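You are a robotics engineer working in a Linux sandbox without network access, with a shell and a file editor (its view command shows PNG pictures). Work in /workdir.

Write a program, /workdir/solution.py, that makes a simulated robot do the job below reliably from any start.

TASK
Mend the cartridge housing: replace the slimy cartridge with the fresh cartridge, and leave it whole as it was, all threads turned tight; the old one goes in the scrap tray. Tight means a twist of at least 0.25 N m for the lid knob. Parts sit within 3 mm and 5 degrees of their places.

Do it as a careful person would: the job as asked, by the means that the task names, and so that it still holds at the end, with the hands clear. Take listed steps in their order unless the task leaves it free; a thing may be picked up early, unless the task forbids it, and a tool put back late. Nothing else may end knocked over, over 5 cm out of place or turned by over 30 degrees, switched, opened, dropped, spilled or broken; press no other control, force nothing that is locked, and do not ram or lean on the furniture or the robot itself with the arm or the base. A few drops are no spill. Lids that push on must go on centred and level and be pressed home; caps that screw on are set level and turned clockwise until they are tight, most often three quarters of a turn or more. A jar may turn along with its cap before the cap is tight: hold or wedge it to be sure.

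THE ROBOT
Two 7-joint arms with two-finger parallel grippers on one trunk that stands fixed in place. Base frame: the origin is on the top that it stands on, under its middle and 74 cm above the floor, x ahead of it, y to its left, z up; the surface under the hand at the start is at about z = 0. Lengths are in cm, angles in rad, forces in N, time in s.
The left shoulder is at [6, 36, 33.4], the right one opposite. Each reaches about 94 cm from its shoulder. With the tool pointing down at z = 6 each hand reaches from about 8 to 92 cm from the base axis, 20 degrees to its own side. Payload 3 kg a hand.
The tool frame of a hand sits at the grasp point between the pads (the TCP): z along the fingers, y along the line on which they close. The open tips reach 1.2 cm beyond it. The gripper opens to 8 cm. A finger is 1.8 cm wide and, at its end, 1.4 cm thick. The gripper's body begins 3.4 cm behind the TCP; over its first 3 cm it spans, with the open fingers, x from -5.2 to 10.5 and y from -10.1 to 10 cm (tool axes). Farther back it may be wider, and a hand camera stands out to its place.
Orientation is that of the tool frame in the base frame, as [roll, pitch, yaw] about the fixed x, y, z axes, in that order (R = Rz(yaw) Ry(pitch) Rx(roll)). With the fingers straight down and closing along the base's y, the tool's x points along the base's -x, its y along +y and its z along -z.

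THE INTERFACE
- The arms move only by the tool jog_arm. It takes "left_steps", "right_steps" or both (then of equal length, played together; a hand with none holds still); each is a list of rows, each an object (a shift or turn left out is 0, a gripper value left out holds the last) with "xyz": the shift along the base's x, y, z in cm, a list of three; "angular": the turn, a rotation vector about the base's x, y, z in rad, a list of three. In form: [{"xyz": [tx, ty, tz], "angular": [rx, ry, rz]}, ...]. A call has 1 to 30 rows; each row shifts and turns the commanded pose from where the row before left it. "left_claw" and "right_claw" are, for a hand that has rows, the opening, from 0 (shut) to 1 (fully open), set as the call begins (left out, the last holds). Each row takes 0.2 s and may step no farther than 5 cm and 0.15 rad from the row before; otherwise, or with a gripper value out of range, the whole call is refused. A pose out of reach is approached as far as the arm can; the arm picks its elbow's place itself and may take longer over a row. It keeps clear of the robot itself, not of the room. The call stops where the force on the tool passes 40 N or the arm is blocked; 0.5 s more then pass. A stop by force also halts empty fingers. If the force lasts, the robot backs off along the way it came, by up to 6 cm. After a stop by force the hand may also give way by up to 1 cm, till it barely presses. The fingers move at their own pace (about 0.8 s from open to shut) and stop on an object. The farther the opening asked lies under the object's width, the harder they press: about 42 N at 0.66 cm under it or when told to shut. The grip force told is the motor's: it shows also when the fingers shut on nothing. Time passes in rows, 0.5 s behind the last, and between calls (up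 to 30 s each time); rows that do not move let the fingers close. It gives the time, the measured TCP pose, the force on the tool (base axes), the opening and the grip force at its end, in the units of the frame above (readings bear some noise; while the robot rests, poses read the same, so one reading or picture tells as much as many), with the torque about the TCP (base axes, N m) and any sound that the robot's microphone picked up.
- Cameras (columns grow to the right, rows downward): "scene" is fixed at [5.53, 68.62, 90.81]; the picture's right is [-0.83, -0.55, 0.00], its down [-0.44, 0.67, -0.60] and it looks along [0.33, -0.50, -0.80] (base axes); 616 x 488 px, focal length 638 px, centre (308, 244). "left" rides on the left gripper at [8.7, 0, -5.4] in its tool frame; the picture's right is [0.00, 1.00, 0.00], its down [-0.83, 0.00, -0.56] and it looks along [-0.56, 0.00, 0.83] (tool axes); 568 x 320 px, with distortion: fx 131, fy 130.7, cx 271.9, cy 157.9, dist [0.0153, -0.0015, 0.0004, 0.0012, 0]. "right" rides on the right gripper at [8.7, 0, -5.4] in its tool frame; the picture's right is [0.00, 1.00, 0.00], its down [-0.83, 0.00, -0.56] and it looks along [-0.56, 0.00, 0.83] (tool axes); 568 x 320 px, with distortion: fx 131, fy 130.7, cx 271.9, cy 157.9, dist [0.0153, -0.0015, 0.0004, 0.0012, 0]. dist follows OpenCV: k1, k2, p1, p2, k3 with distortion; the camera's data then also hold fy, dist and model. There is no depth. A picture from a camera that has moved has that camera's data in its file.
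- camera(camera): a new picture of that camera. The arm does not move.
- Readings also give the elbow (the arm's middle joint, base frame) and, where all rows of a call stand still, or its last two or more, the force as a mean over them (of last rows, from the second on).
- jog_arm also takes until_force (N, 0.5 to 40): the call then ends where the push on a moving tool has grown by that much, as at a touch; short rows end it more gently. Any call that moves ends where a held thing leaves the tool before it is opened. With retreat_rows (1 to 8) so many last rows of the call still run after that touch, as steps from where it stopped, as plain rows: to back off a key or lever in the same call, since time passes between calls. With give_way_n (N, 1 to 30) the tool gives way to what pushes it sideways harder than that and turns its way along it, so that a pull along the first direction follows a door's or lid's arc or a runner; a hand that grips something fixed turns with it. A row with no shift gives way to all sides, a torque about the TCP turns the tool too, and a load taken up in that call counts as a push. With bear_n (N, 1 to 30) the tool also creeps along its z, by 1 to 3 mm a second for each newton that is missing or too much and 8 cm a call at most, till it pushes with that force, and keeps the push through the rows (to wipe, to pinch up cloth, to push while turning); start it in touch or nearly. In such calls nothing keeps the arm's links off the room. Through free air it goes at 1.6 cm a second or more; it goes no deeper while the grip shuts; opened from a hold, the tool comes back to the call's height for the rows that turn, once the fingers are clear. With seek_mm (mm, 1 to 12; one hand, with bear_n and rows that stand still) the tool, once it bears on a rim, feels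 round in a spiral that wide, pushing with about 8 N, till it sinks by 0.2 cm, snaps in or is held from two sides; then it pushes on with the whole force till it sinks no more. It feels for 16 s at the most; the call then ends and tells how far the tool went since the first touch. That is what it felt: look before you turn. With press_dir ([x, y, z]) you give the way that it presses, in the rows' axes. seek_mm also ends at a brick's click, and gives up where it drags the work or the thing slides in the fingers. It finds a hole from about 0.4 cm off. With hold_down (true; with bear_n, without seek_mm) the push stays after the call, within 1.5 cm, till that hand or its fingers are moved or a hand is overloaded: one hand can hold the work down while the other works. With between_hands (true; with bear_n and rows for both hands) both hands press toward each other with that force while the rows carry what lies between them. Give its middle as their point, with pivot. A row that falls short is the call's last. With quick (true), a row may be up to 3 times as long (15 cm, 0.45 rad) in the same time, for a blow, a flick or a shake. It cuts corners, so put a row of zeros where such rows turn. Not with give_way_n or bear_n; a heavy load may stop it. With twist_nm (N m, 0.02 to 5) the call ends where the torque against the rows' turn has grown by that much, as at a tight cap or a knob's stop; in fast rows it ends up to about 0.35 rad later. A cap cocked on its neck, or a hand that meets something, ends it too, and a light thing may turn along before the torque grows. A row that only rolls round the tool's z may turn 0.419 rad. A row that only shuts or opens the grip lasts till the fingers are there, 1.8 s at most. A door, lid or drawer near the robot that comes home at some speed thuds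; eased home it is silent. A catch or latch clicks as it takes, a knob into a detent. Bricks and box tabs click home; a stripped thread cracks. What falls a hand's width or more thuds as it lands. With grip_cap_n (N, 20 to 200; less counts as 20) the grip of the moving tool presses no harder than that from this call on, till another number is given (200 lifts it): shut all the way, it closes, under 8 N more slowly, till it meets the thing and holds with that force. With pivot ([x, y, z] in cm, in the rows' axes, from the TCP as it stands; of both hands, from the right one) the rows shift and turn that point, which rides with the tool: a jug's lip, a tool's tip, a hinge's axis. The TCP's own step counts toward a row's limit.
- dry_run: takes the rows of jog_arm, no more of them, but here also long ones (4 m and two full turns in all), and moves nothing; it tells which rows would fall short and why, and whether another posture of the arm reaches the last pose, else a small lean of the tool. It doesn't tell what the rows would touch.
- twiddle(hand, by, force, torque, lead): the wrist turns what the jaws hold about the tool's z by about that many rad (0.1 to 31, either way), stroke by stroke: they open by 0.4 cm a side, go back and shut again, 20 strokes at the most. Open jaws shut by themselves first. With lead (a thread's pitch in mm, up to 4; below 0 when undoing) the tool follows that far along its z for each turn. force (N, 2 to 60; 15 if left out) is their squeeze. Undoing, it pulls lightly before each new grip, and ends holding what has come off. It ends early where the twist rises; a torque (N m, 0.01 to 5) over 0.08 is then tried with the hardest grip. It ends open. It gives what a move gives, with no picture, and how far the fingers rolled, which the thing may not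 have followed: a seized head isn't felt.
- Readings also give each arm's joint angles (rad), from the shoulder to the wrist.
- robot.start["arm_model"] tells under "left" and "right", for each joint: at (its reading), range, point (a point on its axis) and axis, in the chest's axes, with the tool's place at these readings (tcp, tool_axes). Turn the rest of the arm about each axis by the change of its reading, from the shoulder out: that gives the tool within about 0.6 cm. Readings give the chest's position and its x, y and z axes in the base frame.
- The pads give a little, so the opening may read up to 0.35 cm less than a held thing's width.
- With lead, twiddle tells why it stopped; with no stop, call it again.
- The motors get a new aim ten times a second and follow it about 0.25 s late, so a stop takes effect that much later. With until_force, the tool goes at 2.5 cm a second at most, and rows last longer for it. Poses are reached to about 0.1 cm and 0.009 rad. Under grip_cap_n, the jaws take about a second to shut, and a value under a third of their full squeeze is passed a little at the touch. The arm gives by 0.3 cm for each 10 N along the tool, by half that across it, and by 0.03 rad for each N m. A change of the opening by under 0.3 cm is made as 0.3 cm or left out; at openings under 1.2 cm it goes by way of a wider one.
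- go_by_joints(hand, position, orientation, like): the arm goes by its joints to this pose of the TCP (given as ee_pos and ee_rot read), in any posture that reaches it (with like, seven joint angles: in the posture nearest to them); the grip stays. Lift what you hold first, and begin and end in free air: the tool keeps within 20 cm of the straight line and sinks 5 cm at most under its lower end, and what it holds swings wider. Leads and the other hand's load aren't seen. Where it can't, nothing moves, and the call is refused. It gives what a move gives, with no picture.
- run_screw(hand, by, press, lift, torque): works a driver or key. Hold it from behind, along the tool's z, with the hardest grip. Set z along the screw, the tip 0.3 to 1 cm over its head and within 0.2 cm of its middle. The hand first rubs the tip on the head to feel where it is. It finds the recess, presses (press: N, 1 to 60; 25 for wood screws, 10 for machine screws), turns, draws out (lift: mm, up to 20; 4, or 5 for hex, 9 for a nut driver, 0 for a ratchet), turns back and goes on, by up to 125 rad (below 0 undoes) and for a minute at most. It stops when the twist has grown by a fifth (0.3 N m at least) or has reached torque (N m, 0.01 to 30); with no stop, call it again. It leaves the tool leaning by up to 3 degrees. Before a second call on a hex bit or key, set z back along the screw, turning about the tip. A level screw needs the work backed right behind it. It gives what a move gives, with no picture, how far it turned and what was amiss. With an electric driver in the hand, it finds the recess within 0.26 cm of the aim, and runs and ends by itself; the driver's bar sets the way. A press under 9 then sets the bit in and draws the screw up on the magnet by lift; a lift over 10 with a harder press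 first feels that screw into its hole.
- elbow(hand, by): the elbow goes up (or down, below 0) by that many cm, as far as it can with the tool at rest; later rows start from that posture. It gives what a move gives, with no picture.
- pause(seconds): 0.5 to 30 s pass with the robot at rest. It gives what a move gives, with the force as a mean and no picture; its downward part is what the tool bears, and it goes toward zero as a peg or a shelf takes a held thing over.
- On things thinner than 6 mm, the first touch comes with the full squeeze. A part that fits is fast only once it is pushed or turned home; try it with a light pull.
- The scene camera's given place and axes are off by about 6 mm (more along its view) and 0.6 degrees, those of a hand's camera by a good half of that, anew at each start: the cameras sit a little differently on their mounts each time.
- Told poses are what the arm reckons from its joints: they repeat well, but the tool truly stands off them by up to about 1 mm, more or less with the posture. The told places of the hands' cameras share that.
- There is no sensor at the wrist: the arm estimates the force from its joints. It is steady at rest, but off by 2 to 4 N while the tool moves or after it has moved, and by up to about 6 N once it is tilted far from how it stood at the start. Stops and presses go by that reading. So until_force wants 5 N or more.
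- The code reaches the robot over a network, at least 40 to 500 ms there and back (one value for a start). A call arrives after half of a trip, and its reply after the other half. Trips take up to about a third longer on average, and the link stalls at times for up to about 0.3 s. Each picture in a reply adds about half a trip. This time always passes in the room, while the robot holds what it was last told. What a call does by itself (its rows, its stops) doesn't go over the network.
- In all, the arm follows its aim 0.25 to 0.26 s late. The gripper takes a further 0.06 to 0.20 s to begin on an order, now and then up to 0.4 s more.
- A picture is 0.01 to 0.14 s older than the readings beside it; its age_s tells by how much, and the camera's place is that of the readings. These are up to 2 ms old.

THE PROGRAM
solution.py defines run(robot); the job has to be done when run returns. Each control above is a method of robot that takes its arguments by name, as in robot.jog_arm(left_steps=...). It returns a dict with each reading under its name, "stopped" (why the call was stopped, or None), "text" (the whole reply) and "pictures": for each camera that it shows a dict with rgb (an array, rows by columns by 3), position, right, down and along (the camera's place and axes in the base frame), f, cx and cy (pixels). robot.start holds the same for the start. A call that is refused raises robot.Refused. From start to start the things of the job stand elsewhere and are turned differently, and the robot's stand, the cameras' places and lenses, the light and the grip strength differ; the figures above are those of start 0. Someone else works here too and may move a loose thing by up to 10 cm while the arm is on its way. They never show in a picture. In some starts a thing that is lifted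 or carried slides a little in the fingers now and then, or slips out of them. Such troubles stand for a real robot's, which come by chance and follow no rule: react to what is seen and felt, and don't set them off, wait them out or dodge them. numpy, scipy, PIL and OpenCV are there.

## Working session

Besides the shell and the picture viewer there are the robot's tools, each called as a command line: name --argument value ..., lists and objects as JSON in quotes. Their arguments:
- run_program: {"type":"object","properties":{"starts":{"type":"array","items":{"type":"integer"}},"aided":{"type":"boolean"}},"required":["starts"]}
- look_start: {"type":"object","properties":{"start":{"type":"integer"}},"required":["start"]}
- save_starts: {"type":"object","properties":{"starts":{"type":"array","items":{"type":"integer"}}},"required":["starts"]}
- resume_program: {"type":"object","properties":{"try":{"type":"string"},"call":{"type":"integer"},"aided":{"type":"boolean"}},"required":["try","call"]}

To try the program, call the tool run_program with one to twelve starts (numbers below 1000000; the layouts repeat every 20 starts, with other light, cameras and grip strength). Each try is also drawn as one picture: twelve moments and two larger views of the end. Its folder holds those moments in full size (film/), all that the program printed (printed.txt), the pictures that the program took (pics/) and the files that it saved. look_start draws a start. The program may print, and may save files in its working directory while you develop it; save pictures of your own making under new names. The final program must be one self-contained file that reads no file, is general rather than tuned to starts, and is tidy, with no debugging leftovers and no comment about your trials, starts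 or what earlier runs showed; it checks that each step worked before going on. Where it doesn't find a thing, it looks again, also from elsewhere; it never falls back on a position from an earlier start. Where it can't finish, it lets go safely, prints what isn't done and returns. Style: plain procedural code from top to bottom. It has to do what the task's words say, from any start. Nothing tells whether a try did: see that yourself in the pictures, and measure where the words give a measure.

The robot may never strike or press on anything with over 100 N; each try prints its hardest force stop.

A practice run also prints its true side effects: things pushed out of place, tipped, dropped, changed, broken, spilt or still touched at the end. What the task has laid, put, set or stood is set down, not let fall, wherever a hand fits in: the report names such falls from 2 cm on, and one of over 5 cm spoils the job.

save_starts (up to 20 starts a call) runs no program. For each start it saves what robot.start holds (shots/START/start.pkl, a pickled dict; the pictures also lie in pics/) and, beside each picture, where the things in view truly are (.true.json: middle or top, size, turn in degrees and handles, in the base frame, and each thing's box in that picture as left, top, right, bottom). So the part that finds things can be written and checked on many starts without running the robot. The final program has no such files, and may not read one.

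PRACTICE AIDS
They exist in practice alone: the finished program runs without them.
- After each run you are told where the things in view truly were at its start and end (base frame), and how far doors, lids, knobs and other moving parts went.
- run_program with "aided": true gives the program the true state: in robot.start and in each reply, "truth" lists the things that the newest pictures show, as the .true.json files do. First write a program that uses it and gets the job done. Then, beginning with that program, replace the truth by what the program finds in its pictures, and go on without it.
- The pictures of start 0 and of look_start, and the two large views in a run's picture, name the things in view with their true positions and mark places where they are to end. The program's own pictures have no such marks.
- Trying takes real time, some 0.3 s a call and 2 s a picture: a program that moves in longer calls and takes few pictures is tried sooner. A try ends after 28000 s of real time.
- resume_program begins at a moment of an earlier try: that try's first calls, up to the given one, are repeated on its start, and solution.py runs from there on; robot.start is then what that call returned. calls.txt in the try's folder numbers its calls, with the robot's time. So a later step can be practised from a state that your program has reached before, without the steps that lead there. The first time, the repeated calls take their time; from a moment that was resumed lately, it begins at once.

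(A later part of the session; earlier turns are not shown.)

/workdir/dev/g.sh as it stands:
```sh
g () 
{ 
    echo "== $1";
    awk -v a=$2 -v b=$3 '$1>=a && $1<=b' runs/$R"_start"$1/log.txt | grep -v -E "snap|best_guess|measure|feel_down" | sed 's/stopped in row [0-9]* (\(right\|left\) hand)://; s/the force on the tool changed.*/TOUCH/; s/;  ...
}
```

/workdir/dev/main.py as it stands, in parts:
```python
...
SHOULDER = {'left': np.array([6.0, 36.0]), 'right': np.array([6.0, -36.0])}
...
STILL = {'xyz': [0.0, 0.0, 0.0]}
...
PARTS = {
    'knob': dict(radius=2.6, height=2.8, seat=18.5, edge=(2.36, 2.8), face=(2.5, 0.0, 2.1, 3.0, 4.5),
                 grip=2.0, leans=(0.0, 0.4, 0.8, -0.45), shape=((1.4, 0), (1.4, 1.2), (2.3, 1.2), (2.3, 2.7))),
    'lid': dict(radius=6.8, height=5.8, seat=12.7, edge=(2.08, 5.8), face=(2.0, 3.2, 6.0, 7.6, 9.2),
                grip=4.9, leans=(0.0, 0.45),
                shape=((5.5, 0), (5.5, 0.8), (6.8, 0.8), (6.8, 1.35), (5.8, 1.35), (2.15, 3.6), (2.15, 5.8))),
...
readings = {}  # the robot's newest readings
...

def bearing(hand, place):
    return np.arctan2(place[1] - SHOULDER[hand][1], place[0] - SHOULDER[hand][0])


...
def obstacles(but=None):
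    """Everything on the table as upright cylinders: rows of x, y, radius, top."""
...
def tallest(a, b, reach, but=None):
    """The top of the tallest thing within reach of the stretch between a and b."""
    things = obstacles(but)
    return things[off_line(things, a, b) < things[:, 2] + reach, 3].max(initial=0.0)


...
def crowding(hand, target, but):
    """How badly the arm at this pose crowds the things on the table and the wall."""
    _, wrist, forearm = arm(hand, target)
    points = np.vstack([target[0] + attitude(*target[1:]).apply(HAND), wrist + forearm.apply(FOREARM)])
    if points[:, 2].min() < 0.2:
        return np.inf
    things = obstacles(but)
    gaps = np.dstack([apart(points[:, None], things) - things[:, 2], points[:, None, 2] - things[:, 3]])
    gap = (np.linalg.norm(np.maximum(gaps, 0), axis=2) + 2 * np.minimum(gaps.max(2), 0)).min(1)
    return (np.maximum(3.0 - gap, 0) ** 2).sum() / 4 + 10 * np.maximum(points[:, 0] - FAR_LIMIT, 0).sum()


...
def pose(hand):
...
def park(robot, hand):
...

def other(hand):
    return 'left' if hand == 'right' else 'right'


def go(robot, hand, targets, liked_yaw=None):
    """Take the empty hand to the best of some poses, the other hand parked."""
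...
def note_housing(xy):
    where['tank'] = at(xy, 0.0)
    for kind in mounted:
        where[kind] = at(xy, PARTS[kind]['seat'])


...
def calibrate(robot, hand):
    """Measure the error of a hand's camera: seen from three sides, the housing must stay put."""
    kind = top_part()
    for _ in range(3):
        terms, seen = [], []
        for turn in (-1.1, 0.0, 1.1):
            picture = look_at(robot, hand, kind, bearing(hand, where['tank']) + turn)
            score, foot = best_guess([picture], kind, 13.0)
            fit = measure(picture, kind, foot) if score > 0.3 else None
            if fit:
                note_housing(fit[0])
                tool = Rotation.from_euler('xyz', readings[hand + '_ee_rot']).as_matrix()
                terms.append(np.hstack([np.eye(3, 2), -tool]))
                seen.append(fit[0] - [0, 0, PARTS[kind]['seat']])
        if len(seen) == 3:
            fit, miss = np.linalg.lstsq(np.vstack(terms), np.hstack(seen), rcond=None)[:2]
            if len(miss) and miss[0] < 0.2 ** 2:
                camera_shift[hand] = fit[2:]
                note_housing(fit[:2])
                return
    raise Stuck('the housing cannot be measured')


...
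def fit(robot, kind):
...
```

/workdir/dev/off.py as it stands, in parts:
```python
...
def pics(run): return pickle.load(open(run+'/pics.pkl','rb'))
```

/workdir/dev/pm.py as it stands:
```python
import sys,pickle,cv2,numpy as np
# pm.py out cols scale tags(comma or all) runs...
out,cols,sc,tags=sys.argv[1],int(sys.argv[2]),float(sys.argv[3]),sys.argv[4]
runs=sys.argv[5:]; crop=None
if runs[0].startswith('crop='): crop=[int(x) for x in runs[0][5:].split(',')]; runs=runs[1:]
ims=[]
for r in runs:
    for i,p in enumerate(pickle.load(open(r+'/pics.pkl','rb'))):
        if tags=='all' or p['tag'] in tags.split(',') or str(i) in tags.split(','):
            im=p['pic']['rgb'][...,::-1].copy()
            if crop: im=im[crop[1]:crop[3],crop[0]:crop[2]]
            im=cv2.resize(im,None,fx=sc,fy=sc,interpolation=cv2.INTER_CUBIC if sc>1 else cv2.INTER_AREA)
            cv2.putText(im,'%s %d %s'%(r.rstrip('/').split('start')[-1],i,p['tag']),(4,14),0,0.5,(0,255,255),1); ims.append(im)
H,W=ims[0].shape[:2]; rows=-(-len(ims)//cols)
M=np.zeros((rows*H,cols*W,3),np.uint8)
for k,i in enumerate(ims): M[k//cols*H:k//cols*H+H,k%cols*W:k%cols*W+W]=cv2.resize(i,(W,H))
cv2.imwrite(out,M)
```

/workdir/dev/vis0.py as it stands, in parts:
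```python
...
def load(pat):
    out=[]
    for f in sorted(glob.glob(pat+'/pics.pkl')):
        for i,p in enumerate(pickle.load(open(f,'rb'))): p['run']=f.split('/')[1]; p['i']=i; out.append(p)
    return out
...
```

```bash
cd /workdir; python3 - <<'E'
s=open('dev/main.py').read()
def rep(a,b,n=1):
    global s
    assert s.count(a)>=1,a
    assert n!=1 or s.count(a)==1,(a,s.count(a))
    s=s.replace(a,b)
rep("""    things = obstacles(but)
    gaps =""","""    things = np.vstack([obstacles(but), (*SHOULDER[other(hand)], 14.0, 70.0)])
    gaps =""")
rep("things on the table and the wall.","things on the table, the other arm's base and the wall.")
i=s.index("def other("); j=s.index("def go("); o=s[i:j]; s=s[:i]+s[j:]
rep("def bearing(",o+"def bearing(")
rep("""        terms, seen = [], []
""","""        terms, seen, sides = [], [], []
""")
rep("""                seen.append(fit[0] - [0, 0, PARTS[kind]['seat']])
        if len(seen) == 3:
""","""                seen.append(fit[0] - [0, 0, PARTS[kind]['seat']])
                sides.append(pose(hand)[1])
        if len(seen) == 3 and np.ptp(sides) > 1.0:
""")
rep("""                note_housing(fit[:2])
                return
""","""                note_housing(fit[:2])
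                return
        park(robot, hand)
""")
open('dev/main.py','w').write(s)
E
python3 -c "
import sys; sys.path.insert(0,'dev'); import main"; cat dev/main.py dev/wrap.py > solution.py
```

```text
(no output)
```

run_program --starts '[1,2,3,5,7,9,11,13,15,16,17,0]' --aided true

```text
start 1: the program ran to its end; ended at 632 s after 186 calls; force stops 0; side effects: none; picture: runs/030_start1/film.png
truly, at the start (base frame, cm): fresh cartridge middle [42.3, -32.7, 6.3], turned -35.0 degrees; housing lid middle [35.0, 0.0, 15.6], turned -90.0 degrees; lid knob middle [35.0, 0.0, 19.9], turned -90.0 degrees; scrap top [30.9, 29.1, 0.4], turned -72.0 degrees; leaflet middle [59.2, 17.7, 13.3], turned -84.0 degrees; scrap tray middle [30.9, 29.1, 1.5], turned -72.0 degrees
truly, at the end (base frame, cm): housing lid middle [35.0, 0.0, 15.6], turned -59.0 degrees; lid knob middle [35.0, 0.0, 19.9], turned 153.0 degrees; slimy cartridge middle [30.9, 29.0, 6.7], turned -90.0 degrees; scrap top [30.9, 29.1, 0.4], turned -72.0 degrees
Done: the fresh cartridge is in, the knob is tight and the old cartridge is in the tray.
end t631

start 2: the program ran to its end; ended at 1071 s after 484 calls; force stops 0; side effects: cf new broken; picture: runs/030_start2/film.png
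truly, at the start (base frame, cm): fresh cartridge middle [29.5, -30.2, 6.3], turned -85.0 degrees; housing lid middle [35.0, 0.0, 15.6], turned -90.0 degrees; lid knob middle [35.0, 0.0, 19.9], turned -90.0 degrees; scrap top [34.3, 28.6, 0.4], turned -71.0 degrees; leaflet middle [67.6, 23.0, 13.3], turned -84.0 degrees; housing tank middle [35.0, 0.0, 9.9], turned -90.0 degrees
truly, at the end (base frame, cm): fresh cartridge middle [55.2, -9.4, 6.3], turned -13.0 degrees; housing lid middle [47.2, -31.7, 2.9], turned -90.0 degrees; lid knob middle [43.8, -16.7, 1.4], turned 173.0 degrees; slimy cartridge middle [34.3, 28.7, 6.7], turned -90.0 degrees; scrap top [34.3, 28.6, 0.4], turned -71.0 degrees
t299 set_down old cartridge failed, holds False, at [35.0, -0.05, 23.57], 0.1 from the housing
t483 set_down fresh cartridge failed, holds True, at [35.09, -0.0, 33.15], 0.0 from the housing
t541 study fresh cartridge tilt 0 true (0, [55.3, -9.3, 6.3])
t608 study fresh cartridge tilt 0 true (0, [55.4, -9.2, 6.3])
t680 study fresh cartridge tilt 0 true (0, [55.2, -9.3, 6.3])
t752 study fresh cartridge tilt 0 true (0, [55.3, -9.3, 6.3])
t821 study fresh cartridge tilt 0 true (0, [55.3, -9.2, 6.3])
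t891 study fresh cartridge tilt 0 true (0, [55.3, -9.2, 6.3])
t963 study fresh cartridge tilt 0 true (0, [55.2, -9.2, 6.3])
t1032 study fresh cartridge tilt 0 true (0, [55.3, -9.3, 6.3])
Stopped: the fresh cartridge does not stand upright. Not done: put the fresh cartridge in, put the lid on, turn the knob tight.
end t1070

start 3: the program ran to its end; ended at 643 s after 208 calls; force stops 0; side effects: none; picture: runs/030_start3/film.png
truly, at the start (base frame, cm): fresh cartridge middle [28.9, -19.4, 6.3], turned -129.0 degrees; housing lid middle [25.0, 5.0, 15.6], turned -90.0 degrees; lid knob middle [25.0, 5.0, 19.9], turned -90.0 degrees; scrap top [24.9, 33.4, 0.4], turned -105.0 degrees; leaflet middle [48.6, 28.9, 13.3], turned -90.0 degrees
truly, at the end (base frame, cm): housing lid middle [25.1, 5.0, 15.6], turned -105.0 degrees; lid knob middle [25.0, 5.0, 19.9], turned -63.0 degrees; slimy cartridge middle [25.1, 33.4, 6.7], turned -135.0 degrees; scrap top [24.9, 33.4, 0.4], turned -105.0 degrees
Done: the fresh cartridge is in, the knob is tight and the old cartridge is in the tray.
end t643

start 5: the program ran to its end; ended at 340 s after 103 calls; force stops 0; side effects: none; picture: runs/030_start5/film.png
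truly, at the start (base frame, cm): fresh cartridge middle [34.5, -32.9, 6.3], turned -110.0 degrees; housing lid middle [25.0, -10.0, 15.6], turned -90.0 degrees; lid knob middle [25.0, -10.0, 19.9], turned -90.0 degrees; scrap top [25.0, 19.9, 0.4], turned -92.0 degrees; leaflet middle [52.4, 25.3, 13.3], turned -101.0 degrees
truly, at the end (base frame, cm): fresh cartridge middle [34.5, -32.9, 6.3], turned -110.0 degrees; housing lid middle [51.0, -10.3, 2.9], turned -90.0 degrees; lid knob middle [42.8, -22.4, 1.4], turned 74.0 degrees; slimy cartridge middle [25.0, -10.0, 8.3], turned -90.0 degrees; scrap top [25.0, 19.9, 0.4], turned -92.0 degrees
Stopped: the housing cannot be measured. Not done: scrap the old cartridge, put the fresh cartridge in, put the lid on, turn the knob tight.
end t340

start 7: the program ran to its end; ended at 694 s after 188 calls; force stops 0; side effects: none; picture: runs/030_start7/film.png
truly, at the start (base frame, cm): fresh cartridge middle [33.3, -26.4, 6.3], turned -5.0 degrees; housing lid middle [35.0, -5.0, 15.6], turned -90.0 degrees; lid knob middle [35.0, -5.0, 19.9], turned -90.0 degrees; scrap top [30.5, 22.1, 0.4], turned -82.0 degrees; leaflet middle [65.6, 21.1, 13.3], turned -96.0 degrees
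truly, at the end (base frame, cm): fresh cartridge middle [35.0, -5.0, 8.3], turned -7.0 degrees; housing lid middle [34.8, -5.1, 15.6], turned -77.0 degrees; lid knob middle [34.9, -5.1, 19.9], turned -146.0 degrees; slimy cartridge middle [30.5, 22.0, 6.7], turned -90.0 degrees; scrap top [30.5, 22.1, 0.4], turned -82.0 degrees
Done: the fresh cartridge is in, the knob is tight and the old cartridge is in the tray.
end t694

start 9: the program ran to its end; ended at 325 s after 104 calls; force stops 0; side effects: none; picture: runs/030_start9/film.png
truly, at the start (base frame, cm): fresh cartridge middle [24.5, -37.9, 6.3], turned 1.0 degrees; housing lid middle [25.0, -10.0, 15.6], turned -90.0 degrees; lid knob middle [25.0, -10.0, 19.9], turned -90.0 degrees; scrap top [20.0, 11.5, 0.4], turned -95.0 degrees
truly, at the end (base frame, cm): fresh cartridge middle [24.5, -37.9, 6.3], turned 1.0 degrees; housing lid middle [45.0, -37.7, 2.9], turned -90.0 degrees; lid knob middle [42.7, -22.7, 1.4], turned -152.0 degrees; slimy cartridge middle [25.0, -10.0, 8.3], turned -90.0 degrees; scrap top [20.0, 11.5, 0.4], turned -95.0 degrees
Stopped: the housing cannot be measured. Not done: scrap the old cartridge, put the fresh cartridge in, put the lid on, turn the knob tight.
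end t325

start 11: the program ran to its end; ended at 681 s after 188 calls; force stops 0; side effects: none; picture: runs/030_start11/film.png
truly, at the start (base frame, cm): fresh cartridge middle [26.9, -27.2, 6.3], turned 101.0 degrees; housing lid middle [25.0, 0.0, 15.6], turned -90.0 degrees; lid knob middle [25.0, 0.0, 19.9], turned -90.0 degrees; scrap top [25.6, 30.0, 0.4], turned -119.0 degrees; leaflet middle [50.4, 23.3, 13.3], turned -92.0 degrees
truly, at the end (base frame, cm): housing lid middle [24.9, 0.0, 15.6], turned -90.0 degrees; lid knob middle [25.0, 0.0, 19.9], turned -65.0 degrees; slimy cartridge middle [25.9, 30.0, 6.7], turned -120.0 degrees; scrap top [25.6, 30.0, 0.4], turned -119.0 degrees
Done: the fresh cartridge is in, the knob is tight and the old cartridge is in the tray.
end t680

start 13: the program ran to its end; ended at 642 s after 188 calls; force stops 0; side effects: none; picture: runs/030_start13/film.png
truly, at the start (base frame, cm): fresh cartridge middle [34.5, -23.4, 6.3], turned 20.0 degrees; housing lid middle [35.0, 5.0, 15.6], turned -90.0 degrees; lid knob middle [35.0, 5.0, 19.9], turned -90.0 degrees; scrap top [36.6, 29.5, 0.4], turned -85.0 degrees; leaflet middle [57.2, 44.1, 13.3], turned -93.0 degrees; housing tank middle [35.0, 5.0, 9.9], turned -90.0 degrees; scrap tray middle [36.6, 29.5, 1.5], turned -85.0 degrees
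truly, at the end (base frame, cm): housing lid middle [35.0, 4.9, 15.6], turned -104.0 degrees; lid knob middle [35.0, 5.0, 19.9], turned -133.0 degrees; slimy cartridge middle [36.6, 29.4, 6.7], turned 180.0 degrees; scrap top [36.6, 29.5, 0.4], turned -85.0 degrees
Done: the fresh cartridge is in, the knob is tight and the old cartridge is in the tray.
end t642

start 15: the program ran to its end; ended at 617 s after 187 calls; force stops 0; side effects: none; picture: runs/030_start15/film.png
truly, at the start (base frame, cm): fresh cartridge middle [20.0, -26.5, 6.3], turned -61.0 degrees; housing lid middle [30.0, 0.0, 15.6], turned -90.0 degrees; lid knob middle [30.0, 0.0, 19.9], turned -90.0 degrees; scrap top [25.0, 28.8, 0.4], turned -95.0 degrees; leaflet middle [57.1, 26.1, 13.3], turned -103.0 degrees
truly, at the end (base frame, cm): fresh cartridge middle [30.0, -0.2, 8.3], turned -61.0 degrees; housing lid middle [30.0, -0.2, 15.6], turned -90.0 degrees; lid knob middle [30.0, -0.1, 19.9], turned 165.0 degrees; slimy cartridge middle [25.1, 28.8, 6.7], turned -90.0 degrees; scrap top [25.0, 28.8, 0.4], turned -95.0 degrees
Done: the fresh cartridge is in, the knob is tight and the old cartridge is in the tray.
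end t617

start 16: the program ran to its end; ended at 689 s after 229 calls; force stops 0; side effects: none; picture: runs/030_start16/film.png
truly, at the start (base frame, cm): housing lid middle [20.0, 0.0, 15.6], turned -90.0 degrees; lid knob middle [20.0, 0.0, 19.9], turned -90.0 degrees; scrap top [20.8, 29.6, 0.4], turned -89.0 degrees; leaflet middle [50.0, 22.5, 13.3], turned -96.0 degrees
truly, at the end (base frame, cm): housing lid middle [19.9, -0.2, 15.6], turned -91.0 degrees; lid knob middle [19.9, -0.1, 19.9], turned 177.0 degrees; slimy cartridge middle [20.9, 29.5, 6.7], turned -90.0 degrees; scrap top [20.8, 29.6, 0.4], turned -89.0 degrees
t405 set_down lid failed, holds False, at [42.96, -23.75, 26.13], 33.0 from the housing
Done: the fresh cartridge is in, the knob is tight and the old cartridge is in the tray.
end t688

start 17: the program ran to its end; ended at 610 s after 186 calls; force stops 0; side effects: none; picture: runs/030_start17/film.png
truly, at the start (base frame, cm): fresh cartridge middle [29.0, -24.5, 6.3], turned -56.0 degrees; housing lid middle [35.0, 5.0, 15.6], turned -90.0 degrees; lid knob middle [35.0, 5.0, 19.9], turned -90.0 degrees; scrap top [33.8, 29.5, 0.4], turned -73.0 degrees; leaflet middle [60.7, 26.7, 13.3], turned -81.0 degrees
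truly, at the end (base frame, cm): fresh cartridge middle [35.0, 4.9, 8.3], turned -56.0 degrees; housing lid middle [35.0, 4.8, 15.6], turned -75.0 degrees; lid knob middle [35.0, 4.9, 19.9], turned 165.0 degrees; slimy cartridge middle [33.8, 29.3, 6.7], turned -120.0 degrees; scrap top [33.8, 29.5, 0.4], turned -73.0 degrees
Done: the fresh cartridge is in, the knob is tight and the old cartridge is in the tray.
end t610

start 0: the program ran to its end; ended at 1464 s after 516 calls; force stops 0; side effects: none; picture: runs/030_start0/film.png
truly, at the start (base frame, cm): fresh cartridge middle [24.7, -15.4, 6.3], turned 170.0 degrees; housing lid middle [35.0, 10.0, 15.6], turned -90.0 degrees; lid knob middle [35.0, 10.0, 19.9], turned -90.0 degrees; scrap top [37.7, 37.7, 0.4], turned -98.0 degrees; leaflet middle [60.5, 34.2, 13.3], turned -85.0 degrees; scrap tray middle [37.7, 37.7, 1.5], turned -98.0 degrees; housing tank middle [35.0, 10.0, 9.9], turned -90.0 degrees
truly, at the end (base frame, cm): housing lid middle [35.0, 9.9, 15.6], turned -95.0 degrees; lid knob middle [35.0, 9.9, 19.9], turned -76.0 degrees; slimy cartridge middle [37.8, 37.6, 6.7], turned -150.0 degrees
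t422 set_down lid failed, holds True, at [35.14, 10.19, 18.1], 0.2 from the housing
t599 set_down knob failed, holds False, at [40.4, -7.88, 23.44], 18.6 from the housing
t674 study knob tilt 47 true (45, [60.2, -4.9, 1.9])
t709 set_down knob failed, holds False, at [39.67, -7.94, 20.53], 18.5 from the housing
t777 study knob tilt 179 true (180, [52.7, -28.6, 1.4])
t811 set_down knob failed, holds False, at [36.32, -11.4, 20.49], 21.4 from the housing
t871 study knob tilt 180 true (180, [29.6, -5.2, 1.4])
t907 set_down knob failed, holds False, at [33.6, -8.6, 13.85], 18.6 from the housing
t966 study knob tilt 179 true (180, [31.9, -6.5, 1.4])
t1084 study knob tilt 88 true (90, [33.8, -7.4, 2.2])
t1187 study knob tilt 53 true (56, [34.1, -8.3, 1.9])
Done: the fresh cartridge is in, the knob is tight and the old cartridge is in the tray.
end t1464
```

```bash
cd /workdir; . dev/g.sh; R=030; g 2 420 560;  g 5 245 345
```

```text
== 2
 421.0   find -> True where [35.06, -0.03, 1.6] err [0.06, -0.03, -0.4] tilt 0
 421.0   > shift  right fresh cartridge [35.06, 0.02, 2.0]
 421.0    > pick  right fresh cartridge [0.0, 0.0, 1.0]
 421.0     > surround  right fresh cartridge [0.0, 0.0, 1.0]
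 421.0      best_way  right  fresh cartridge 0.26  -> (([37.96, 0.74, 26.27],0.26,0.72),([35.54, 0.1, 22.7],0.26,0.71),([35.54, 0.1, 13.75],0.26,0.71),([35.54, 0.1, 35.75],0.26,0.71)) 
 428.3       move  right (([35.54, 0.1, 13.75],0.26,0.71)) 1.00 -> False at ([35.57, 0.09, 14.02],0.26,0.71) j56 [0.089, 1.314] gap 6.38 F [0.8, 0.7, 1.3]  TOUCH
 429.8       move  right (([35.54, 0.1, 13.75],0.26,0.71)) 1.00 -> False at ([35.63, 0.1, 14.02],0.26,0.71) j56 [0.087, 1.316] gap 6.38 F [0.3, -0.4, 1.5]  TOUCH
 431.1     surround -> True at ([35.26, 0.06, 13.95],0.26,0.71) j56 [0.094, 1.306] gap 6.38 F [2.7, 0.3, 5.6]  
 433.1    pick -> True at ([35.24, 0.09, 14.06],0.26,0.71) j56 [0.096, 1.307] gap 3.98 F [-0.9, 1.0, 11.0]  
 433.1    > set_down  right fresh cartridge [35.06, 0.02, 2.0] -0.71
 433.1     best_way  right  fresh cartridge 0.26 -> (([35.24, 0.09, 33.65],0.26,0.71),([35.16, 0.05, 33.65],0.26,0.71),([35.16, 0.05, 14.15],0.26,0.71)) 
 447.1       move  right (([35.16, 0.05, 13.15],0.26,0.71)) 0.25 -> False at ([35.26, 0.08, 14.1],0.26,0.71) j56 [0.096, 1.302] gap 3.96 F [-0.5, 0.7, -0.5]  TOUCH
 448.5       move  right (([35.16, 0.05, 13.15],0.26,0.71)) 0.25 -> False at ([35.31, 0.1, 14.07],0.26,0.71) j56 [0.096, 1.309] gap 3.96 F [-0.7, -0.6, -0.8]  TOUCH
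 448.5     lower  right ([35.16, 0.05, 14.15],0.26,0.71) -> -0.08 at ([35.31, 0.1, 14.07],0.26,0.71) j56 [0.096, 1.309] gap 3.96 F [-0.7, -0.6, -0.8]  TOUCH
 448.5    set_down -> True at ([35.31, 0.1, 14.07],0.26,0.71) j56 [0.096, 1.309] gap 3.96 F [-0.7, -0.6, -0.8]  TOUCH
 452.1   shift -> True 
 452.1   > find  fresh cartridge right
 452.1    best_way  right  None 0.26 -> (([35.66, 0.22, 22.7],0.26,0.71),([37.99, 0.8, 26.22],0.26,0.71),([37.99, 0.8, 26.22],0.26,0.71)) 
 454.6    best_way  right  None 0.27 -> (([37.96, 0.78, 26.21],0.27,0.71),([37.93, 0.78, 26.22],0.26,0.71),([37.93, 0.78, 26.22],0.26,0.71)) 
 457.2   find -> True where [35.01, -0.03, 1.42] err [0.11, -0.03, -0.58] tilt 0
 457.2   > find  tank right
 457.2    best_way  right  None 0.26 -> (([37.97, 0.78, 26.2],0.26,0.72),([37.99, 0.8, 26.22],0.26,0.71),([37.99, 0.8, 26.22],0.26,0.71)) 
 459.8   find -> True where [35.07, -0.01, 0.0] err [0.07, -0.01, 0.0] tilt 0
 459.8   > find  fresh cartridge None
 459.8    best_way  right  None 0.26 -> (([37.99, 0.72, 26.26],0.26,0.72),([37.94, 0.75, 26.22],0.26,0.71),([37.94, 0.75, 26.22],0.26,0.71)) 
 462.3    best_way  right  None 0.26 -> (([37.88, 0.77, 26.17],0.26,0.72),([37.93, 0.78, 26.22],0.26,0.71),([37.93, 0.78, 26.22],0.26,0.71)) 
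 464.9    best_way  right  None 0.26 -> (([37.95, 0.83, 26.28],0.26,0.71),([37.93, 0.78, 26.22],0.26,0.71),([37.93, 0.78, 26.22],0.26,0.71)) 
 467.5   find -> True where [35.01, -0.03, 1.45] err [0.11, -0.03, -0.55] tilt 0
 467.5   > shift  right fresh cartridge [35.07, -0.01, 2.0]
 467.5    > pick  right fresh cartridge [0.0, 0.0, 1.0]
 467.5     > surround  right fresh cartridge [0.0, 0.0, 1.0]
 467.5      best_way  right  fresh cartridge 0.26  -> (([37.97, 0.8, 26.24],0.26,0.72),([35.49, 0.1, 22.7],0.26,0.71),([35.49, 0.1, 13.6],0.26,0.71),([35.49, 0.1, 35.6],0.26,0.71)) 
 475.2       move  right (([35.49, 0.1, 13.6],0.26,0.71)) 1.00 -> False at ([35.66, 0.09, 13.99],0.26,0.72) j56 [0.098, 1.323] gap 6.38 F [-1.8, -0.8, 3.2]  TOUCH
 476.4       move  right (([35.49, 0.1, 13.6],0.26,0.71)) 1.00 -> False at ([35.69, 0.12, 14.01],0.26,0.72) j56 [0.098, 1.325] gap 6.38 F [-1.4, -0.3, 1.6]  TOUCH
 477.8     surround -> True at ([35.32, 0.06, 13.89],0.26,0.71) j56 [0.103, 1.311] gap 6.38 F [3.9, 0.3, 8.7]  
 479.7    pick -> True at ([35.18, 0.06, 14.03],0.26,0.71) j56 [0.105, 1.312] gap 3.96 F [0.7, -2.7, 15.6]  
 479.7    > set_down  right fresh cartridge [35.07, -0.01, 2.0] -0.71
 479.7     best_way  right  fresh cartridge 0.26 -> (([35.18, 0.06, 33.65],0.26,0.71),([35.17, 0.02, 33.65],0.26,0.71),([35.17, 0.02, 14.15],0.26,0.71)) 
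 482.9     move  right (([35.18, 0.06, 33.65],0.26,0.71),([35.17, 0.02, 33.65],0.26,0.71)) 3.00 -> False at ([35.09, -0.0, 33.15],0.26,0.72) j56 [0.25, 1.737] gap 3.92 F [-1.4, 0.2, -1.6]  
 482.9    set_down -> False at ([35.09, -0.0, 33.15],0.26,0.72) j56 [0.25, 1.737] gap 3.92 F [-1.4, 0.2, -1.6]  
 482.9    free_spot right fresh cartridge -> [55.25, -9.25, 0.0] 
 482.9    > set_down  right fresh cartridge [55.25, -9.25, 0.0] -0.71
 482.9     best_way  right  fresh cartridge 0.26 -> (([35.09, -0.0, 35.15],0.26,0.72),([55.25, -9.15, 35.15],1.57,0.71),([55.25, -9.15, 12.15],1.57,0.71)) 
 499.7       move  right (([55.25, -9.15, 11.15],1.57,0.71)) 0.25 -> False at ([55.24, -9.05, 12.05],1.57,0.72) j56 [-0.871, 1.471] gap 3.92 F [1.1, -0.3, -0.3]  TOUCH
 501.2       move  right (([55.25, -9.15, 11.15],1.57,0.71)) 0.25 -> False at ([55.25, -9.06, 12.05],1.57,0.71) j56 [-0.867, 1.463] gap 3.92 F [1.1, 0.3, -1.6]  TOUCH
 501.2     lower  right ([55.25, -9.15, 12.15],1.57,0.71) -> -0.10 at ([55.25, -9.06, 12.05],1.57,0.71) j56 [-0.867, 1.463] gap 3.92 F [1.1, 0.3, -1.6]  TOUCH
 501.2    set_down -> True at ([55.25, -9.06, 12.05],1.57,0.71) j56 [-0.867, 1.463] gap 3.92 F [1.1, 0.3, -1.6]  TOUCH
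 504.6   shift -> False 
 504.6   > find  fresh cartridge None
 504.6    best_way  right  None 1.57 -> (([55.28, -8.62, 22.12],1.57,0.71),([55.25, -6.22, 22.12],1.57,0.71),([55.25, -6.22, 19.72],1.57,0.71)) 
 509.0    best_way  right  None 1.57 -> (([55.23, -6.19, 22.12],1.57,0.71),([55.5, -6.22, 22.12],1.57,0.71),([55.5, -6.22, 19.72],1.57,0.71)) 
 513.6    best_way  right  None 1.57 -> (([55.53, -6.19, 22.12],1.57,0.71),([55.5, -6.22, 22.12],1.57,0.71),([55.5, -6.22, 19.72],1.57,0.71)) 
 518.1   find -> False where [55.5, -9.25, 0.0] err [0.2, 0.05, 0.0] tilt 0
 518.1   > study  right fresh cartridge
 518.1    best_way  right  None 0.10 -> (([55.44, -6.25, 22.12],1.57,0.72),([53.21, -21.46, 22.12],-0.79,0.71),([53.21, -21.46, 19.72],-0.79,0.71)) 
 526.9    best_way  right  None 1.30 -> (([53.23, -21.43, 19.69],-0.78,0.71),([48.49, 2.9, 19.72],2.09,0.71),([48.49, 2.9, 19.72],2.09,0.71)) 
 535.3    best_way  right  None 2.50 -> (([48.33, 2.82, 22.7],2.09,0.71),([43.11, -8.3, 22.7],2.09,0.71),([43.11, -8.3, 19.72],2.09,0.71)) 
 540.6    lie_of (pic,pic,pic) fresh cartridge [55.5, -9.25, 0.0] -> ([55.25, -9.35, 0.0],[0.0, 0.0, 1.0],0.87) 
 540.6   study -> [0.0, 0.0, 1.0] foot [55.25, -9.35, 0.0] tilt 0 centre err [-0.05, -0.05, -0.05] true tilt 0
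 540.6   free_spot right fresh cartridge -> [55.25, -9.25, 0.0] 
 540.6   > shift  right fresh cartridge [55.25, -9.25, 0.0] [0.0, 0.0, 1.0]
 540.6    > pick  right fresh cartridge [0.0, 0.0, 1.0]
 540.6     > surround  right fresh cartridge [0.0, 0.0, 1.0]
 540.6      best_way  right  fresh cartridge 2.10  -> (([43.14, -8.27, 22.7],2.10,0.71),([55.26, -8.84, 22.7],1.57,0.71),([55.26, -8.84, 12.15],1.57,0.71),([55.26, -8.84, 34.15],1.57,0.71)) 
 559.5     surround -> True at ([55.22, -9.26, 12.16],1.57,0.72) j56 [-0.864, 1.466] gap 7.19 F [0.4, 0.4, -1.4]  
== 5
 252.2      move  right (([51.0, -10.25, 3.9],1.05,-0.00)) 0.25 -> False at ([51.0, -10.27, 4.94],1.05,-0.01) j56 [-0.042, 0.372] gap 4.38 F [1.1, 0.6, 0.2]  TOUCH
 253.3      move  right (([51.0, -10.25, 3.9],1.05,-0.00)) 0.25 -> False at ([51.08, -10.23, 4.94],1.05,-0.01) j56 [-0.042, 0.372] gap 4.38 F [0.5, 0.2, 1.2]  TOUCH
 253.3    lower  right ([51.0, -10.25, 4.9],1.05,-0.00) -> 0.04 at ([51.08, -10.23, 4.94],1.05,-0.01) j56 [-0.042, 0.372] gap 4.38 F [0.5, 0.2, 1.2]  TOUCH
 253.3   set_down -> True at ([51.08, -10.23, 4.94],1.05,-0.01) j56 [-0.042, 0.372] gap 4.38 F [0.5, 0.2, 1.2]  TOUCH
 256.6  shift -> True 
 256.6  > find  lid None
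 256.6   best_way  right  None 1.05 -> (([51.01, -10.3, 17.0],1.05,-0.01),([53.14, -12.39, 17.0],-0.79,0.71),([53.14, -12.39, 13.02],-0.79,0.71)) 
 264.9  find -> True where [50.92, -10.23, 0.0] err [-0.08, 0.07, 0.0] tilt 0
 264.9 set_aside -> None 
 264.9 > scrap  old cartridge
 264.9  > find  tray None
 264.9   > calibrate  left
 270.4     ELBOW {'hand': 'right', 'by': 30} [-14.11, -39.97, 58.81] ([28.02, -62.08, 45.04],0.01,-0.01)
 271.8    best_way  left  None -2.28 -> (([28.06, 61.98, 44.95],0.00,-0.00),([25.78, -12.87, 30.0],-1.31,0.71),([25.78, -12.87, 26.22],-1.31,0.71)) 
 278.0     ELBOW {'hand': 'left', 'by': 30} [2.68, 11.61, 54.78] ([25.89, -12.85, 29.98],-1.31,0.71)
 281.9    best_way  left  None -1.18 -> (([25.82, -12.83, 26.25],-1.31,0.72),([25.69, -12.68, 26.22],-1.31,0.71),([25.69, -12.68, 26.22],-1.31,0.71)) 
 284.1    best_way  left  None -0.08 -> (([25.68, -12.67, 26.21],-1.31,0.71),([27.54, -11.29, 26.22],-0.52,0.71),([27.54, -11.29, 26.22],-0.52,0.71)) 
 293.8     ELBOW {'hand': 'left', 'by': 30} [-12.1, 61.8, 41.99] ([27.9, 61.94, 44.93],0.00,-0.00)
 295.3    best_way  left  None -2.28 -> (([27.95, 61.93, 44.93],0.00,-0.00),([25.64, -12.87, 30.0],-1.31,0.71),([25.64, -12.87, 26.22],-1.31,0.71)) 
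 304.0    best_way  left  None -1.18 -> (([25.59, -12.82, 26.22],-1.31,0.71),([25.68, -12.71, 26.22],-1.31,0.71),([25.68, -12.71, 26.22],-1.31,0.71)) 
 306.2    best_way  left  None -0.08 -> (([25.64, -12.69, 26.21],-1.31,0.71),([27.53, -11.3, 26.22],-0.52,0.71),([27.53, -11.3, 26.22],-0.52,0.71)) 
 316.0     ELBOW {'hand': 'left', 'by': 30} [-12.39, 61.48, 42.31] ([28.01, 62.14, 44.97],-0.00,-0.01)
 317.5    best_way  left  None -2.28 -> (([28.05, 62.12, 44.98],-0.00,-0.00),([25.62, -12.89, 30.0],-1.31,0.71),([25.62, -12.89, 26.22],-1.31,0.71)) 
 326.1    best_way  left  None -1.18 -> (([25.67, -12.83, 26.28],-1.31,0.71),([25.68, -12.71, 26.22],-1.31,0.71),([25.68, -12.71, 26.22],-1.31,0.71)) 
 328.4    best_way  left  None -0.08 -> (([25.64, -12.74, 26.17],-1.31,0.71),([27.54, -11.31, 26.22],-0.52,0.71),([27.54, -11.31, 26.22],-0.52,0.71)) 
 338.1     ELBOW {'hand': 'left', 'by': 30} [-12.38, 61.38, 42.51] ([27.98, 61.98, 44.95],-0.01,0.00)
```

View /workdir/runs/030_start2/film.png

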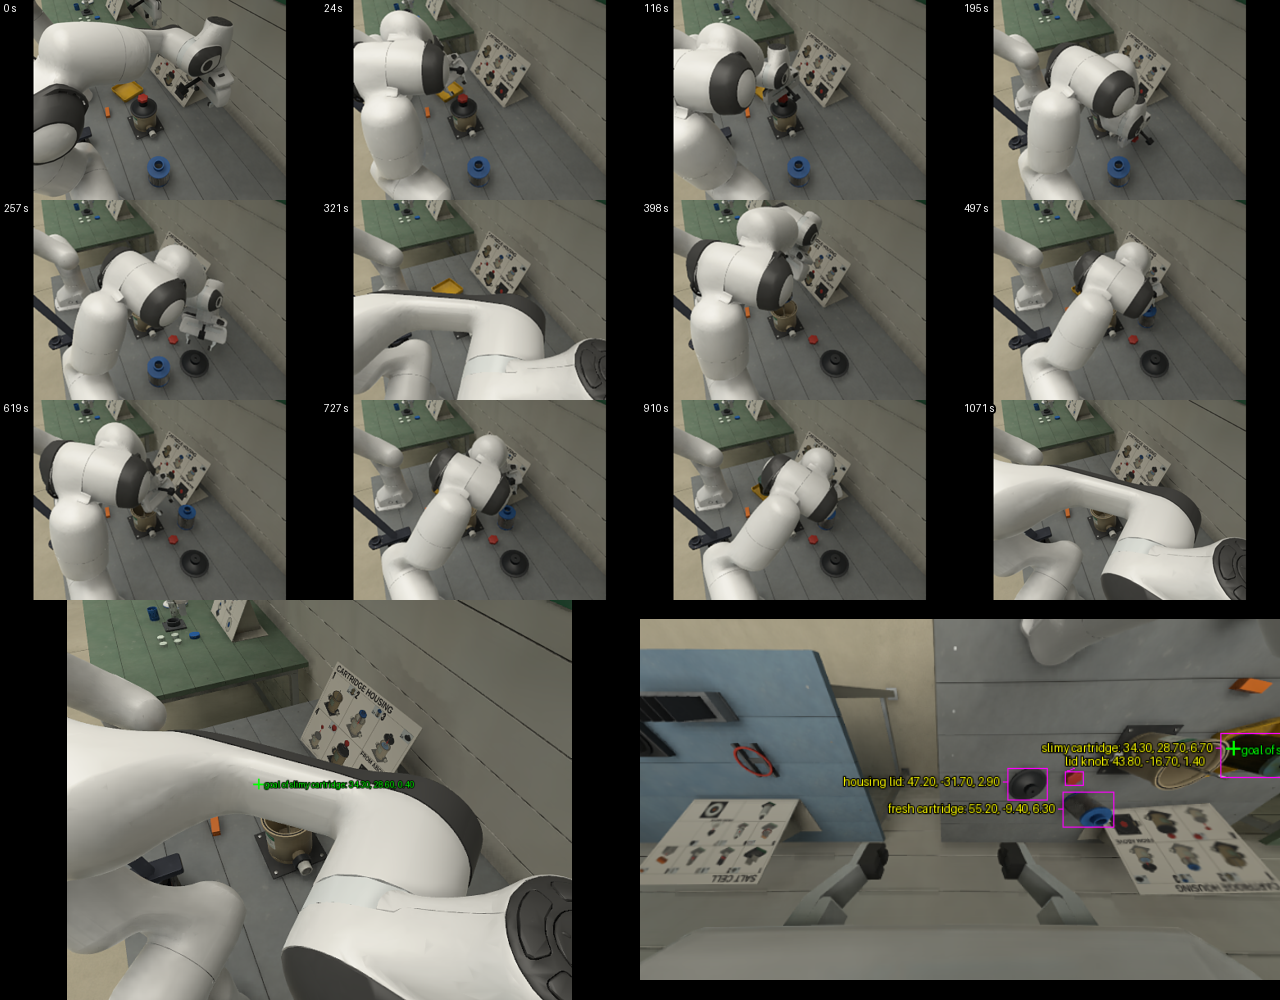

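```bash
cd /workdir; awk '$1>=345 && $1<=422' runs/030_start2/log.txt | grep -v -E "feel_down|best_way" | cut -c1-200; awk '$1>=504 && $1<=519' runs/030_start2/log.txt | grep -E "snap|measure|best_guess"|cut -c1-200
```

```text
 356.4      move  left (([34.42, 28.64, 11.55],-0.27,0.71)) 0.25 -> False at ([34.53, 28.6, 12.59],-0.27,0.71) j56 [-0.045, 1.199] gap 4.07 F [0.4, -0.4, 2.4] stopped in row 10 (left hand): the force 
 357.6      move  left (([34.42, 28.64, 11.55],-0.27,0.71)) 0.25 -> False at ([34.53, 28.6, 12.59],-0.27,0.71) j56 [-0.045, 1.199] gap 4.07 F [-0.2, -0.6, 2.0] stopped in row 3 (left hand): the force 
 357.6    lower  left ([34.42, 28.64, 12.55],-0.27,0.71) -> 0.04 at ([34.53, 28.6, 12.59],-0.27,0.71) j56 [-0.045, 1.199] gap 4.07 F [-0.2, -0.6, 2.0] stopped in row 3 (left hand): the force on the to
 357.6   set_down -> True at ([34.53, 28.6, 12.59],-0.27,0.71) j56 [-0.045, 1.199] gap 4.07 F [-0.2, -0.6, 2.0] stopped in row 3 (left hand): the force on the tool changed by as much as was asked; the
 361.3  shift -> True 
 361.3  > find  tray None
 364.0   snap 18 left [34.54, 28.34, 35.62] -0.26
 364.0   best_guess (pic) tray 25.00 -> (0.60,[34.25, 28.75, 0.0]) 
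 364.0   measure pic tray [34.25, 28.75, 0.0] -> ([34.33, 28.65, 0.0],0.00) 
 364.0  find -> True where [34.33, 28.65, 0.0] err [0.03, 0.05, 0.0] tilt 0
 364.0  > find  old cartridge left
 366.6   snap 19 left [34.51, 28.24, 29.08] -0.26
 366.6   best_guess (pic) old cartridge 25.00 -> (0.97,[34.5, 28.5, 0.0]) 
 366.6   measure pic old cartridge [34.5, 28.5, 0.0] -> ([34.3, 28.66, 0.22],0.08) 
 366.6  find -> True where [34.3, 28.66, 0.4] err [-0.0, -0.04, 0.0] tilt 0
 366.6 scrap -> None 
 366.6 > fit  fresh cartridge
 366.6  > seat  fresh cartridge
 366.6   > find  tank right
 376.9    snap 20 right [34.85, 0.13, 36.01] 0.26
 376.9    best_guess (pic) tank 25.00 -> (0.98,[35.0, 0.0, 0.0]) 
 376.9    measure pic tank [35.0, 0.0, 0.0] -> ([35.06, 0.01, -0.08],-0.50) 
 376.9   find -> True where [35.06, 0.01, 0.0] err [0.06, 0.01, 0.0] tilt 0
 376.9   > find  fresh cartridge None
 383.3    snap 21 right [29.73, -30.02, 29.48] 0.26
 383.3    best_guess (pic) fresh cartridge 25.00 -> (1.00,[29.5, -30.25, 0.0]) 
 383.3    measure pic fresh cartridge [29.5, -30.25, 0.0] -> ([29.63, -30.27, -0.16],0.43) 
 383.3   find -> True where [29.63, -30.27, 0.0] err [0.13, -0.07, 0.0] tilt 0
 383.3   > shift  right fresh cartridge [35.06, 0.01, 2.0]
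 383.3    > pick  right fresh cartridge [0.0, 0.0, 1.0]
 383.3     > surround  right fresh cartridge [0.0, 0.0, 1.0]
 390.3     surround -> True at ([29.75, -30.21, 12.16],0.26,0.72) j56 [-0.007, 1.145] gap 7.19 F [0.6, 1.1, -1.1]  
 392.2    pick -> True at ([29.75, -30.21, 12.16],0.26,0.72) j56 [-0.003, 1.143] gap 4.0 F [0.8, 1.9, -0.5]  
 392.2    > set_down  right fresh cartridge [35.06, 0.01, 2.0] -0.72
 408.6       move  right (([35.16, 0.04, 13.15],0.26,0.72)) 0.25 -> False at ([35.19, 0.1, 14.18],0.26,0.72) j56 [0.087, 1.318] gap 3.98 F [-1.8, 1.2, 0.3] stopped in row 11 (right hand): the force on
 409.9       move  right (([35.16, 0.04, 13.15],0.26,0.72)) 0.25 -> False at ([35.16, 0.09, 14.17],0.26,0.72) j56 [0.089, 1.316] gap 3.98 F [-1.1, 1.6, 0.3] stopped in row 3 (right hand): the force on
 409.9     lower  right ([35.16, 0.04, 14.15],0.26,0.72) -> 0.02 at ([35.16, 0.09, 14.17],0.26,0.72) j56 [0.089, 1.316] gap 3.98 F [-1.1, 1.6, 0.3] stopped in row 3 (right hand): the force on the tool
 409.9    set_down -> True at ([35.16, 0.09, 14.17],0.26,0.72) j56 [0.089, 1.316] gap 3.98 F [-1.1, 1.6, 0.3] stopped in row 3 (right hand): the force on the tool changed by as much as was asked; the 
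 413.6   shift -> True 
 413.6   > find  fresh cartridge right
 416.1    snap 22 right [35.04, 0.16, 36.0] 0.26
 416.1    best_guess (pic) fresh cartridge 25.00 -> (1.00,[35.0, 0.0, 2.0]) 
 416.1    measure pic fresh cartridge [35.0, 0.0, 2.0] -> ([35.05, -0.03, 1.56],-0.21) 
 416.1   find -> True where [35.05, -0.03, 1.56] err [0.05, -0.03, -0.44] tilt 0
 416.1   > find  tank right
 418.6    snap 23 right [35.08, 0.25, 35.9] 0.27
 418.6    best_guess (pic) tank 25.00 -> (0.97,[35.0, 0.0, 0.0]) 
 418.6    measure pic tank [35.0, 0.0, 0.0] -> ([35.06, 0.02, -0.04],-0.48) 
 418.6   find -> True where [35.06, 0.02, 0.0] err [0.06, 0.02, 0.0] tilt 0
 418.6   > find  fresh cartridge None
 421.0    snap 24 right [34.98, 0.28, 36.0] 0.26
 421.0    best_guess (pic) fresh cartridge 25.00 -> (1.00,[34.75, 0.0, 2.0]) 
 421.0    measure pic fresh cartridge [34.75, 0.0, 2.0] -> ([35.06, -0.03, 1.6],-0.21) 
 421.0   find -> True where [35.06, -0.03, 1.6] err [0.06, -0.03, -0.4] tilt 0
 421.0   > shift  right fresh cartridge [35.06, 0.02, 2.0]
 421.0    > pick  right fresh cartridge [0.0, 0.0, 1.0]
 421.0     > surround  right fresh cartridge [0.0, 0.0, 1.0]
 509.0    snap 31 right [55.07, -9.33, 29.44] 1.57
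 509.0    best_guess (pic) fresh cartridge 25.00 -> (1.00,[55.5, -9.25, 0.0]) 
 509.0    measure pic fresh cartridge [55.5, -9.25, 0.0] -> ([55.39, -9.33, -0.77],-0.01) 
 513.6    snap 32 right [55.35, -9.32, 29.42] 1.57
 513.6    best_guess (pic) fresh cartridge 25.00 -> (1.00,[55.5, -9.25, 0.0]) 
 513.6    measure pic fresh cartridge [55.5, -9.25, 0.0] -> ([55.38, -9.32, -0.76],-0.01) 
 518.1    snap 33 right [55.29, -9.35, 29.46] 1.57
 518.1    best_guess (pic) fresh cartridge 25.00 -> (1.00,[55.5, -9.25, 0.0]) 
 518.1    measure pic fresh cartridge [55.5, -9.25, 0.0] -> ([55.38, -9.31, -0.77],0.01) 
```

```bash
cd /workdir; python3 dev/pm.py /tmp/a.png 4 3.5 21,22,27,31 crop=215,100,330,215 runs/030_start2; python3 - <<'E'
import pickle
P=pickle.load(open('runs/030_start2/pics.pkl','rb'))
for i in (2,21,22,27,31): print([x for x in P[i]['truth'] if 'fresh' in x['name']])
E
grep -h "pick -> True" runs/030_*/log.txt | awk '{for(i=1;i<=NF;i++) if($i=="gap") printf "%s ", $(i+1)} END{print ""}'; grep -h "measure pic fresh" runs/030_*/log.txt runs/023_*/log.txt | sed 's/.*-> //' | awk -F'[],]' '{printf "%s", $3}'; echo;  grep -h "measure pic old" runs/030_*/log.txt runs/023_*/log.txt | sed 's/.*-> //' | awk -F'[],]' '{printf "%s", $3}'
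```

```text
[{'name': 'fresh cartridge', 'centre': [29.5, -30.2, 6.3], 'size': [9.6, 9.6, 12.5], 'yaw': -85.0, 'tilt': 0, 'foot_top_z': [0.0, 12.5]}]
[{'name': 'fresh cartridge', 'centre': [29.5, -30.2, 6.3], 'size': [9.6, 9.6, 12.5], 'yaw': -85.0, 'tilt': 0, 'foot_top_z': [0.0, 12.5]}]
[{'name': 'fresh cartridge', 'centre': [35.0, 0.0, 8.3], 'size': [9.6, 9.6, 12.5], 'yaw': -86.0, 'tilt': 0, 'foot_top_z': [2.0, 14.5]}]
[{'name': 'fresh cartridge', 'centre': [34.9, 0.0, 8.3], 'size': [9.6, 9.6, 12.5], 'yaw': -86.0, 'tilt': 0, 'foot_top_z': [2.0, 14.5]}]
[{'name': 'fresh cartridge', 'centre': [55.3, -9.3, 6.3], 'size': [9.6, 9.6, 12.5], 'yaw': -12.0, 'tilt': 0, 'foot_top_z': [0.0, 12.5]}]
4.34 4.38 4.15 4.19 4.36 4.34 4.36 4.58 4.54 4.4 4.36 5.14 5.02 4.36 4.35 4.23 4.14 4.14 4.23 4.38 4.33 4.37 4.14 4.22 4.37 4.37 4.35 4.38 4.28 4.25 4.25 4.38 4.37 4.37 4.16 4.13 4.24 4.37 4.37 4.21 4.29 4.17 4.37 4.25 4.37 4.36 4.38 4.18 4.11 4.22 4.36 4.36 4.22 4.09 4.07 4.0 3.98 3.96 3.87 3.87 3.83 3.81 3.81 3.81 3.81 3.81 4.38 4.38 4.17 4.2 4.23 4.38 4.35 4.38 4.35 4.23 4.15 4.15 4.37 4.37 4.36 4.38 
 -0.15 1.91 -0.12 1.91 0.0 2.09 -0.13 2.11 -0.13 2.08 -0.07 -0.02 2.08 0.0 1.91 -0.16 1.56 1.6 1.42 1.45 -0.77 -0.76 -0.77 -0.03 0.01 -0.04 -0.03 2.12 -0.21 1.85 -0.1 1.94 -0.09 -0.18 2.08 -0.08 -0.09 -0.13 -0.11 2.1 -0.15 2.12 -0.13 2.03 -0.18 2.17 -0.18 2.2 -0.04 1.73 0.04 2.1 -0.03 -0.01 -0.02 -0.02 2.11 -0.1 2.12
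 2.08 0.07 2.1 0.17 2.19 0.34 2.2 0.29 2.26 0.31 2.2 0.3 2.2 0.14 2.11 2.22 1.98 0.22 2.24 0.35 2.17 0.23 2.13 0.05 2.1 0.21 2.24 0.28 2.15 0.33 1.9 0.12 2.36 0.32 2.05 0.3 2.02 0.19 2.17 0.05 2.22 0.29 2.1 0.26 2.06 0.33
```

View /tmp/a.png

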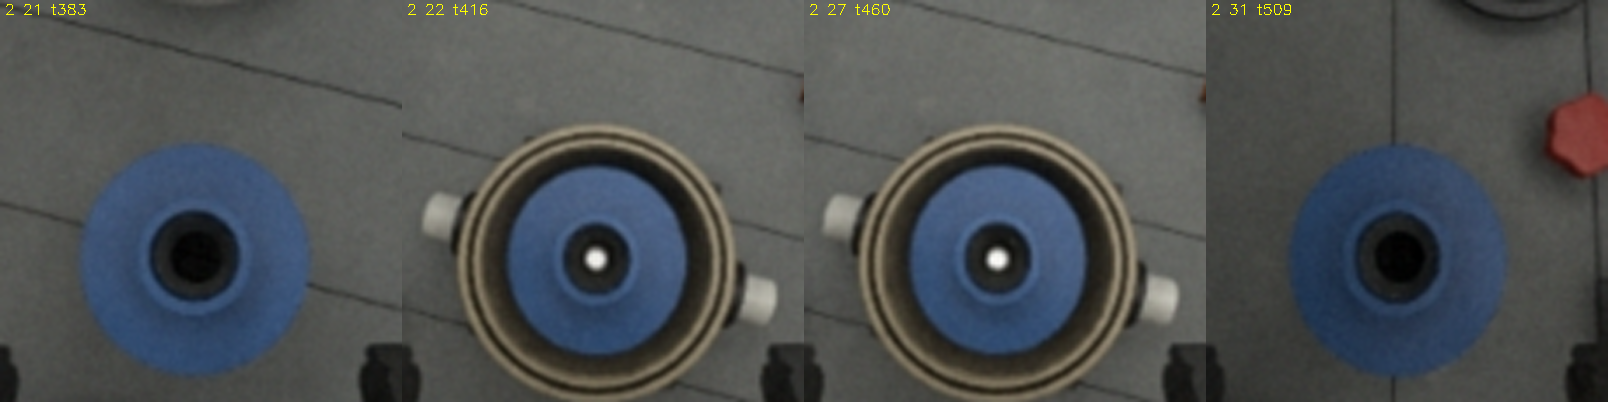

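```bash
cd /workdir; grep -E " 39[0-2]\.[0-9] s" runs/030_start2/calls.txt; cat dev/main.py > solution.py; cat >> solution.py <<'E'

def run(robot):
    readings.update(robot.start)
    def shut(cap):
        r=robot.jog_arm(right_steps=[STILL]*8,right_claw=0.0,grip_cap_n=cap); a=(r['right_finger_gap'],r['right_grip_force'])
        r=robot.pause(seconds=10); b=(r['right_finger_gap'],r['right_grip_force'],r.get('heard'))
        robot.jog_arm(right_steps=[STILL]*4,right_claw=0.8)
        print(cap,a,b)
    for cap in (20,20,25,20,30,20,35,20,40,20,50,20,200,20): shut(cap)
E
```

```text
132 390.3 s jog_arm
133 392.2 s jog_arm
134 392.5 s dry_run
```

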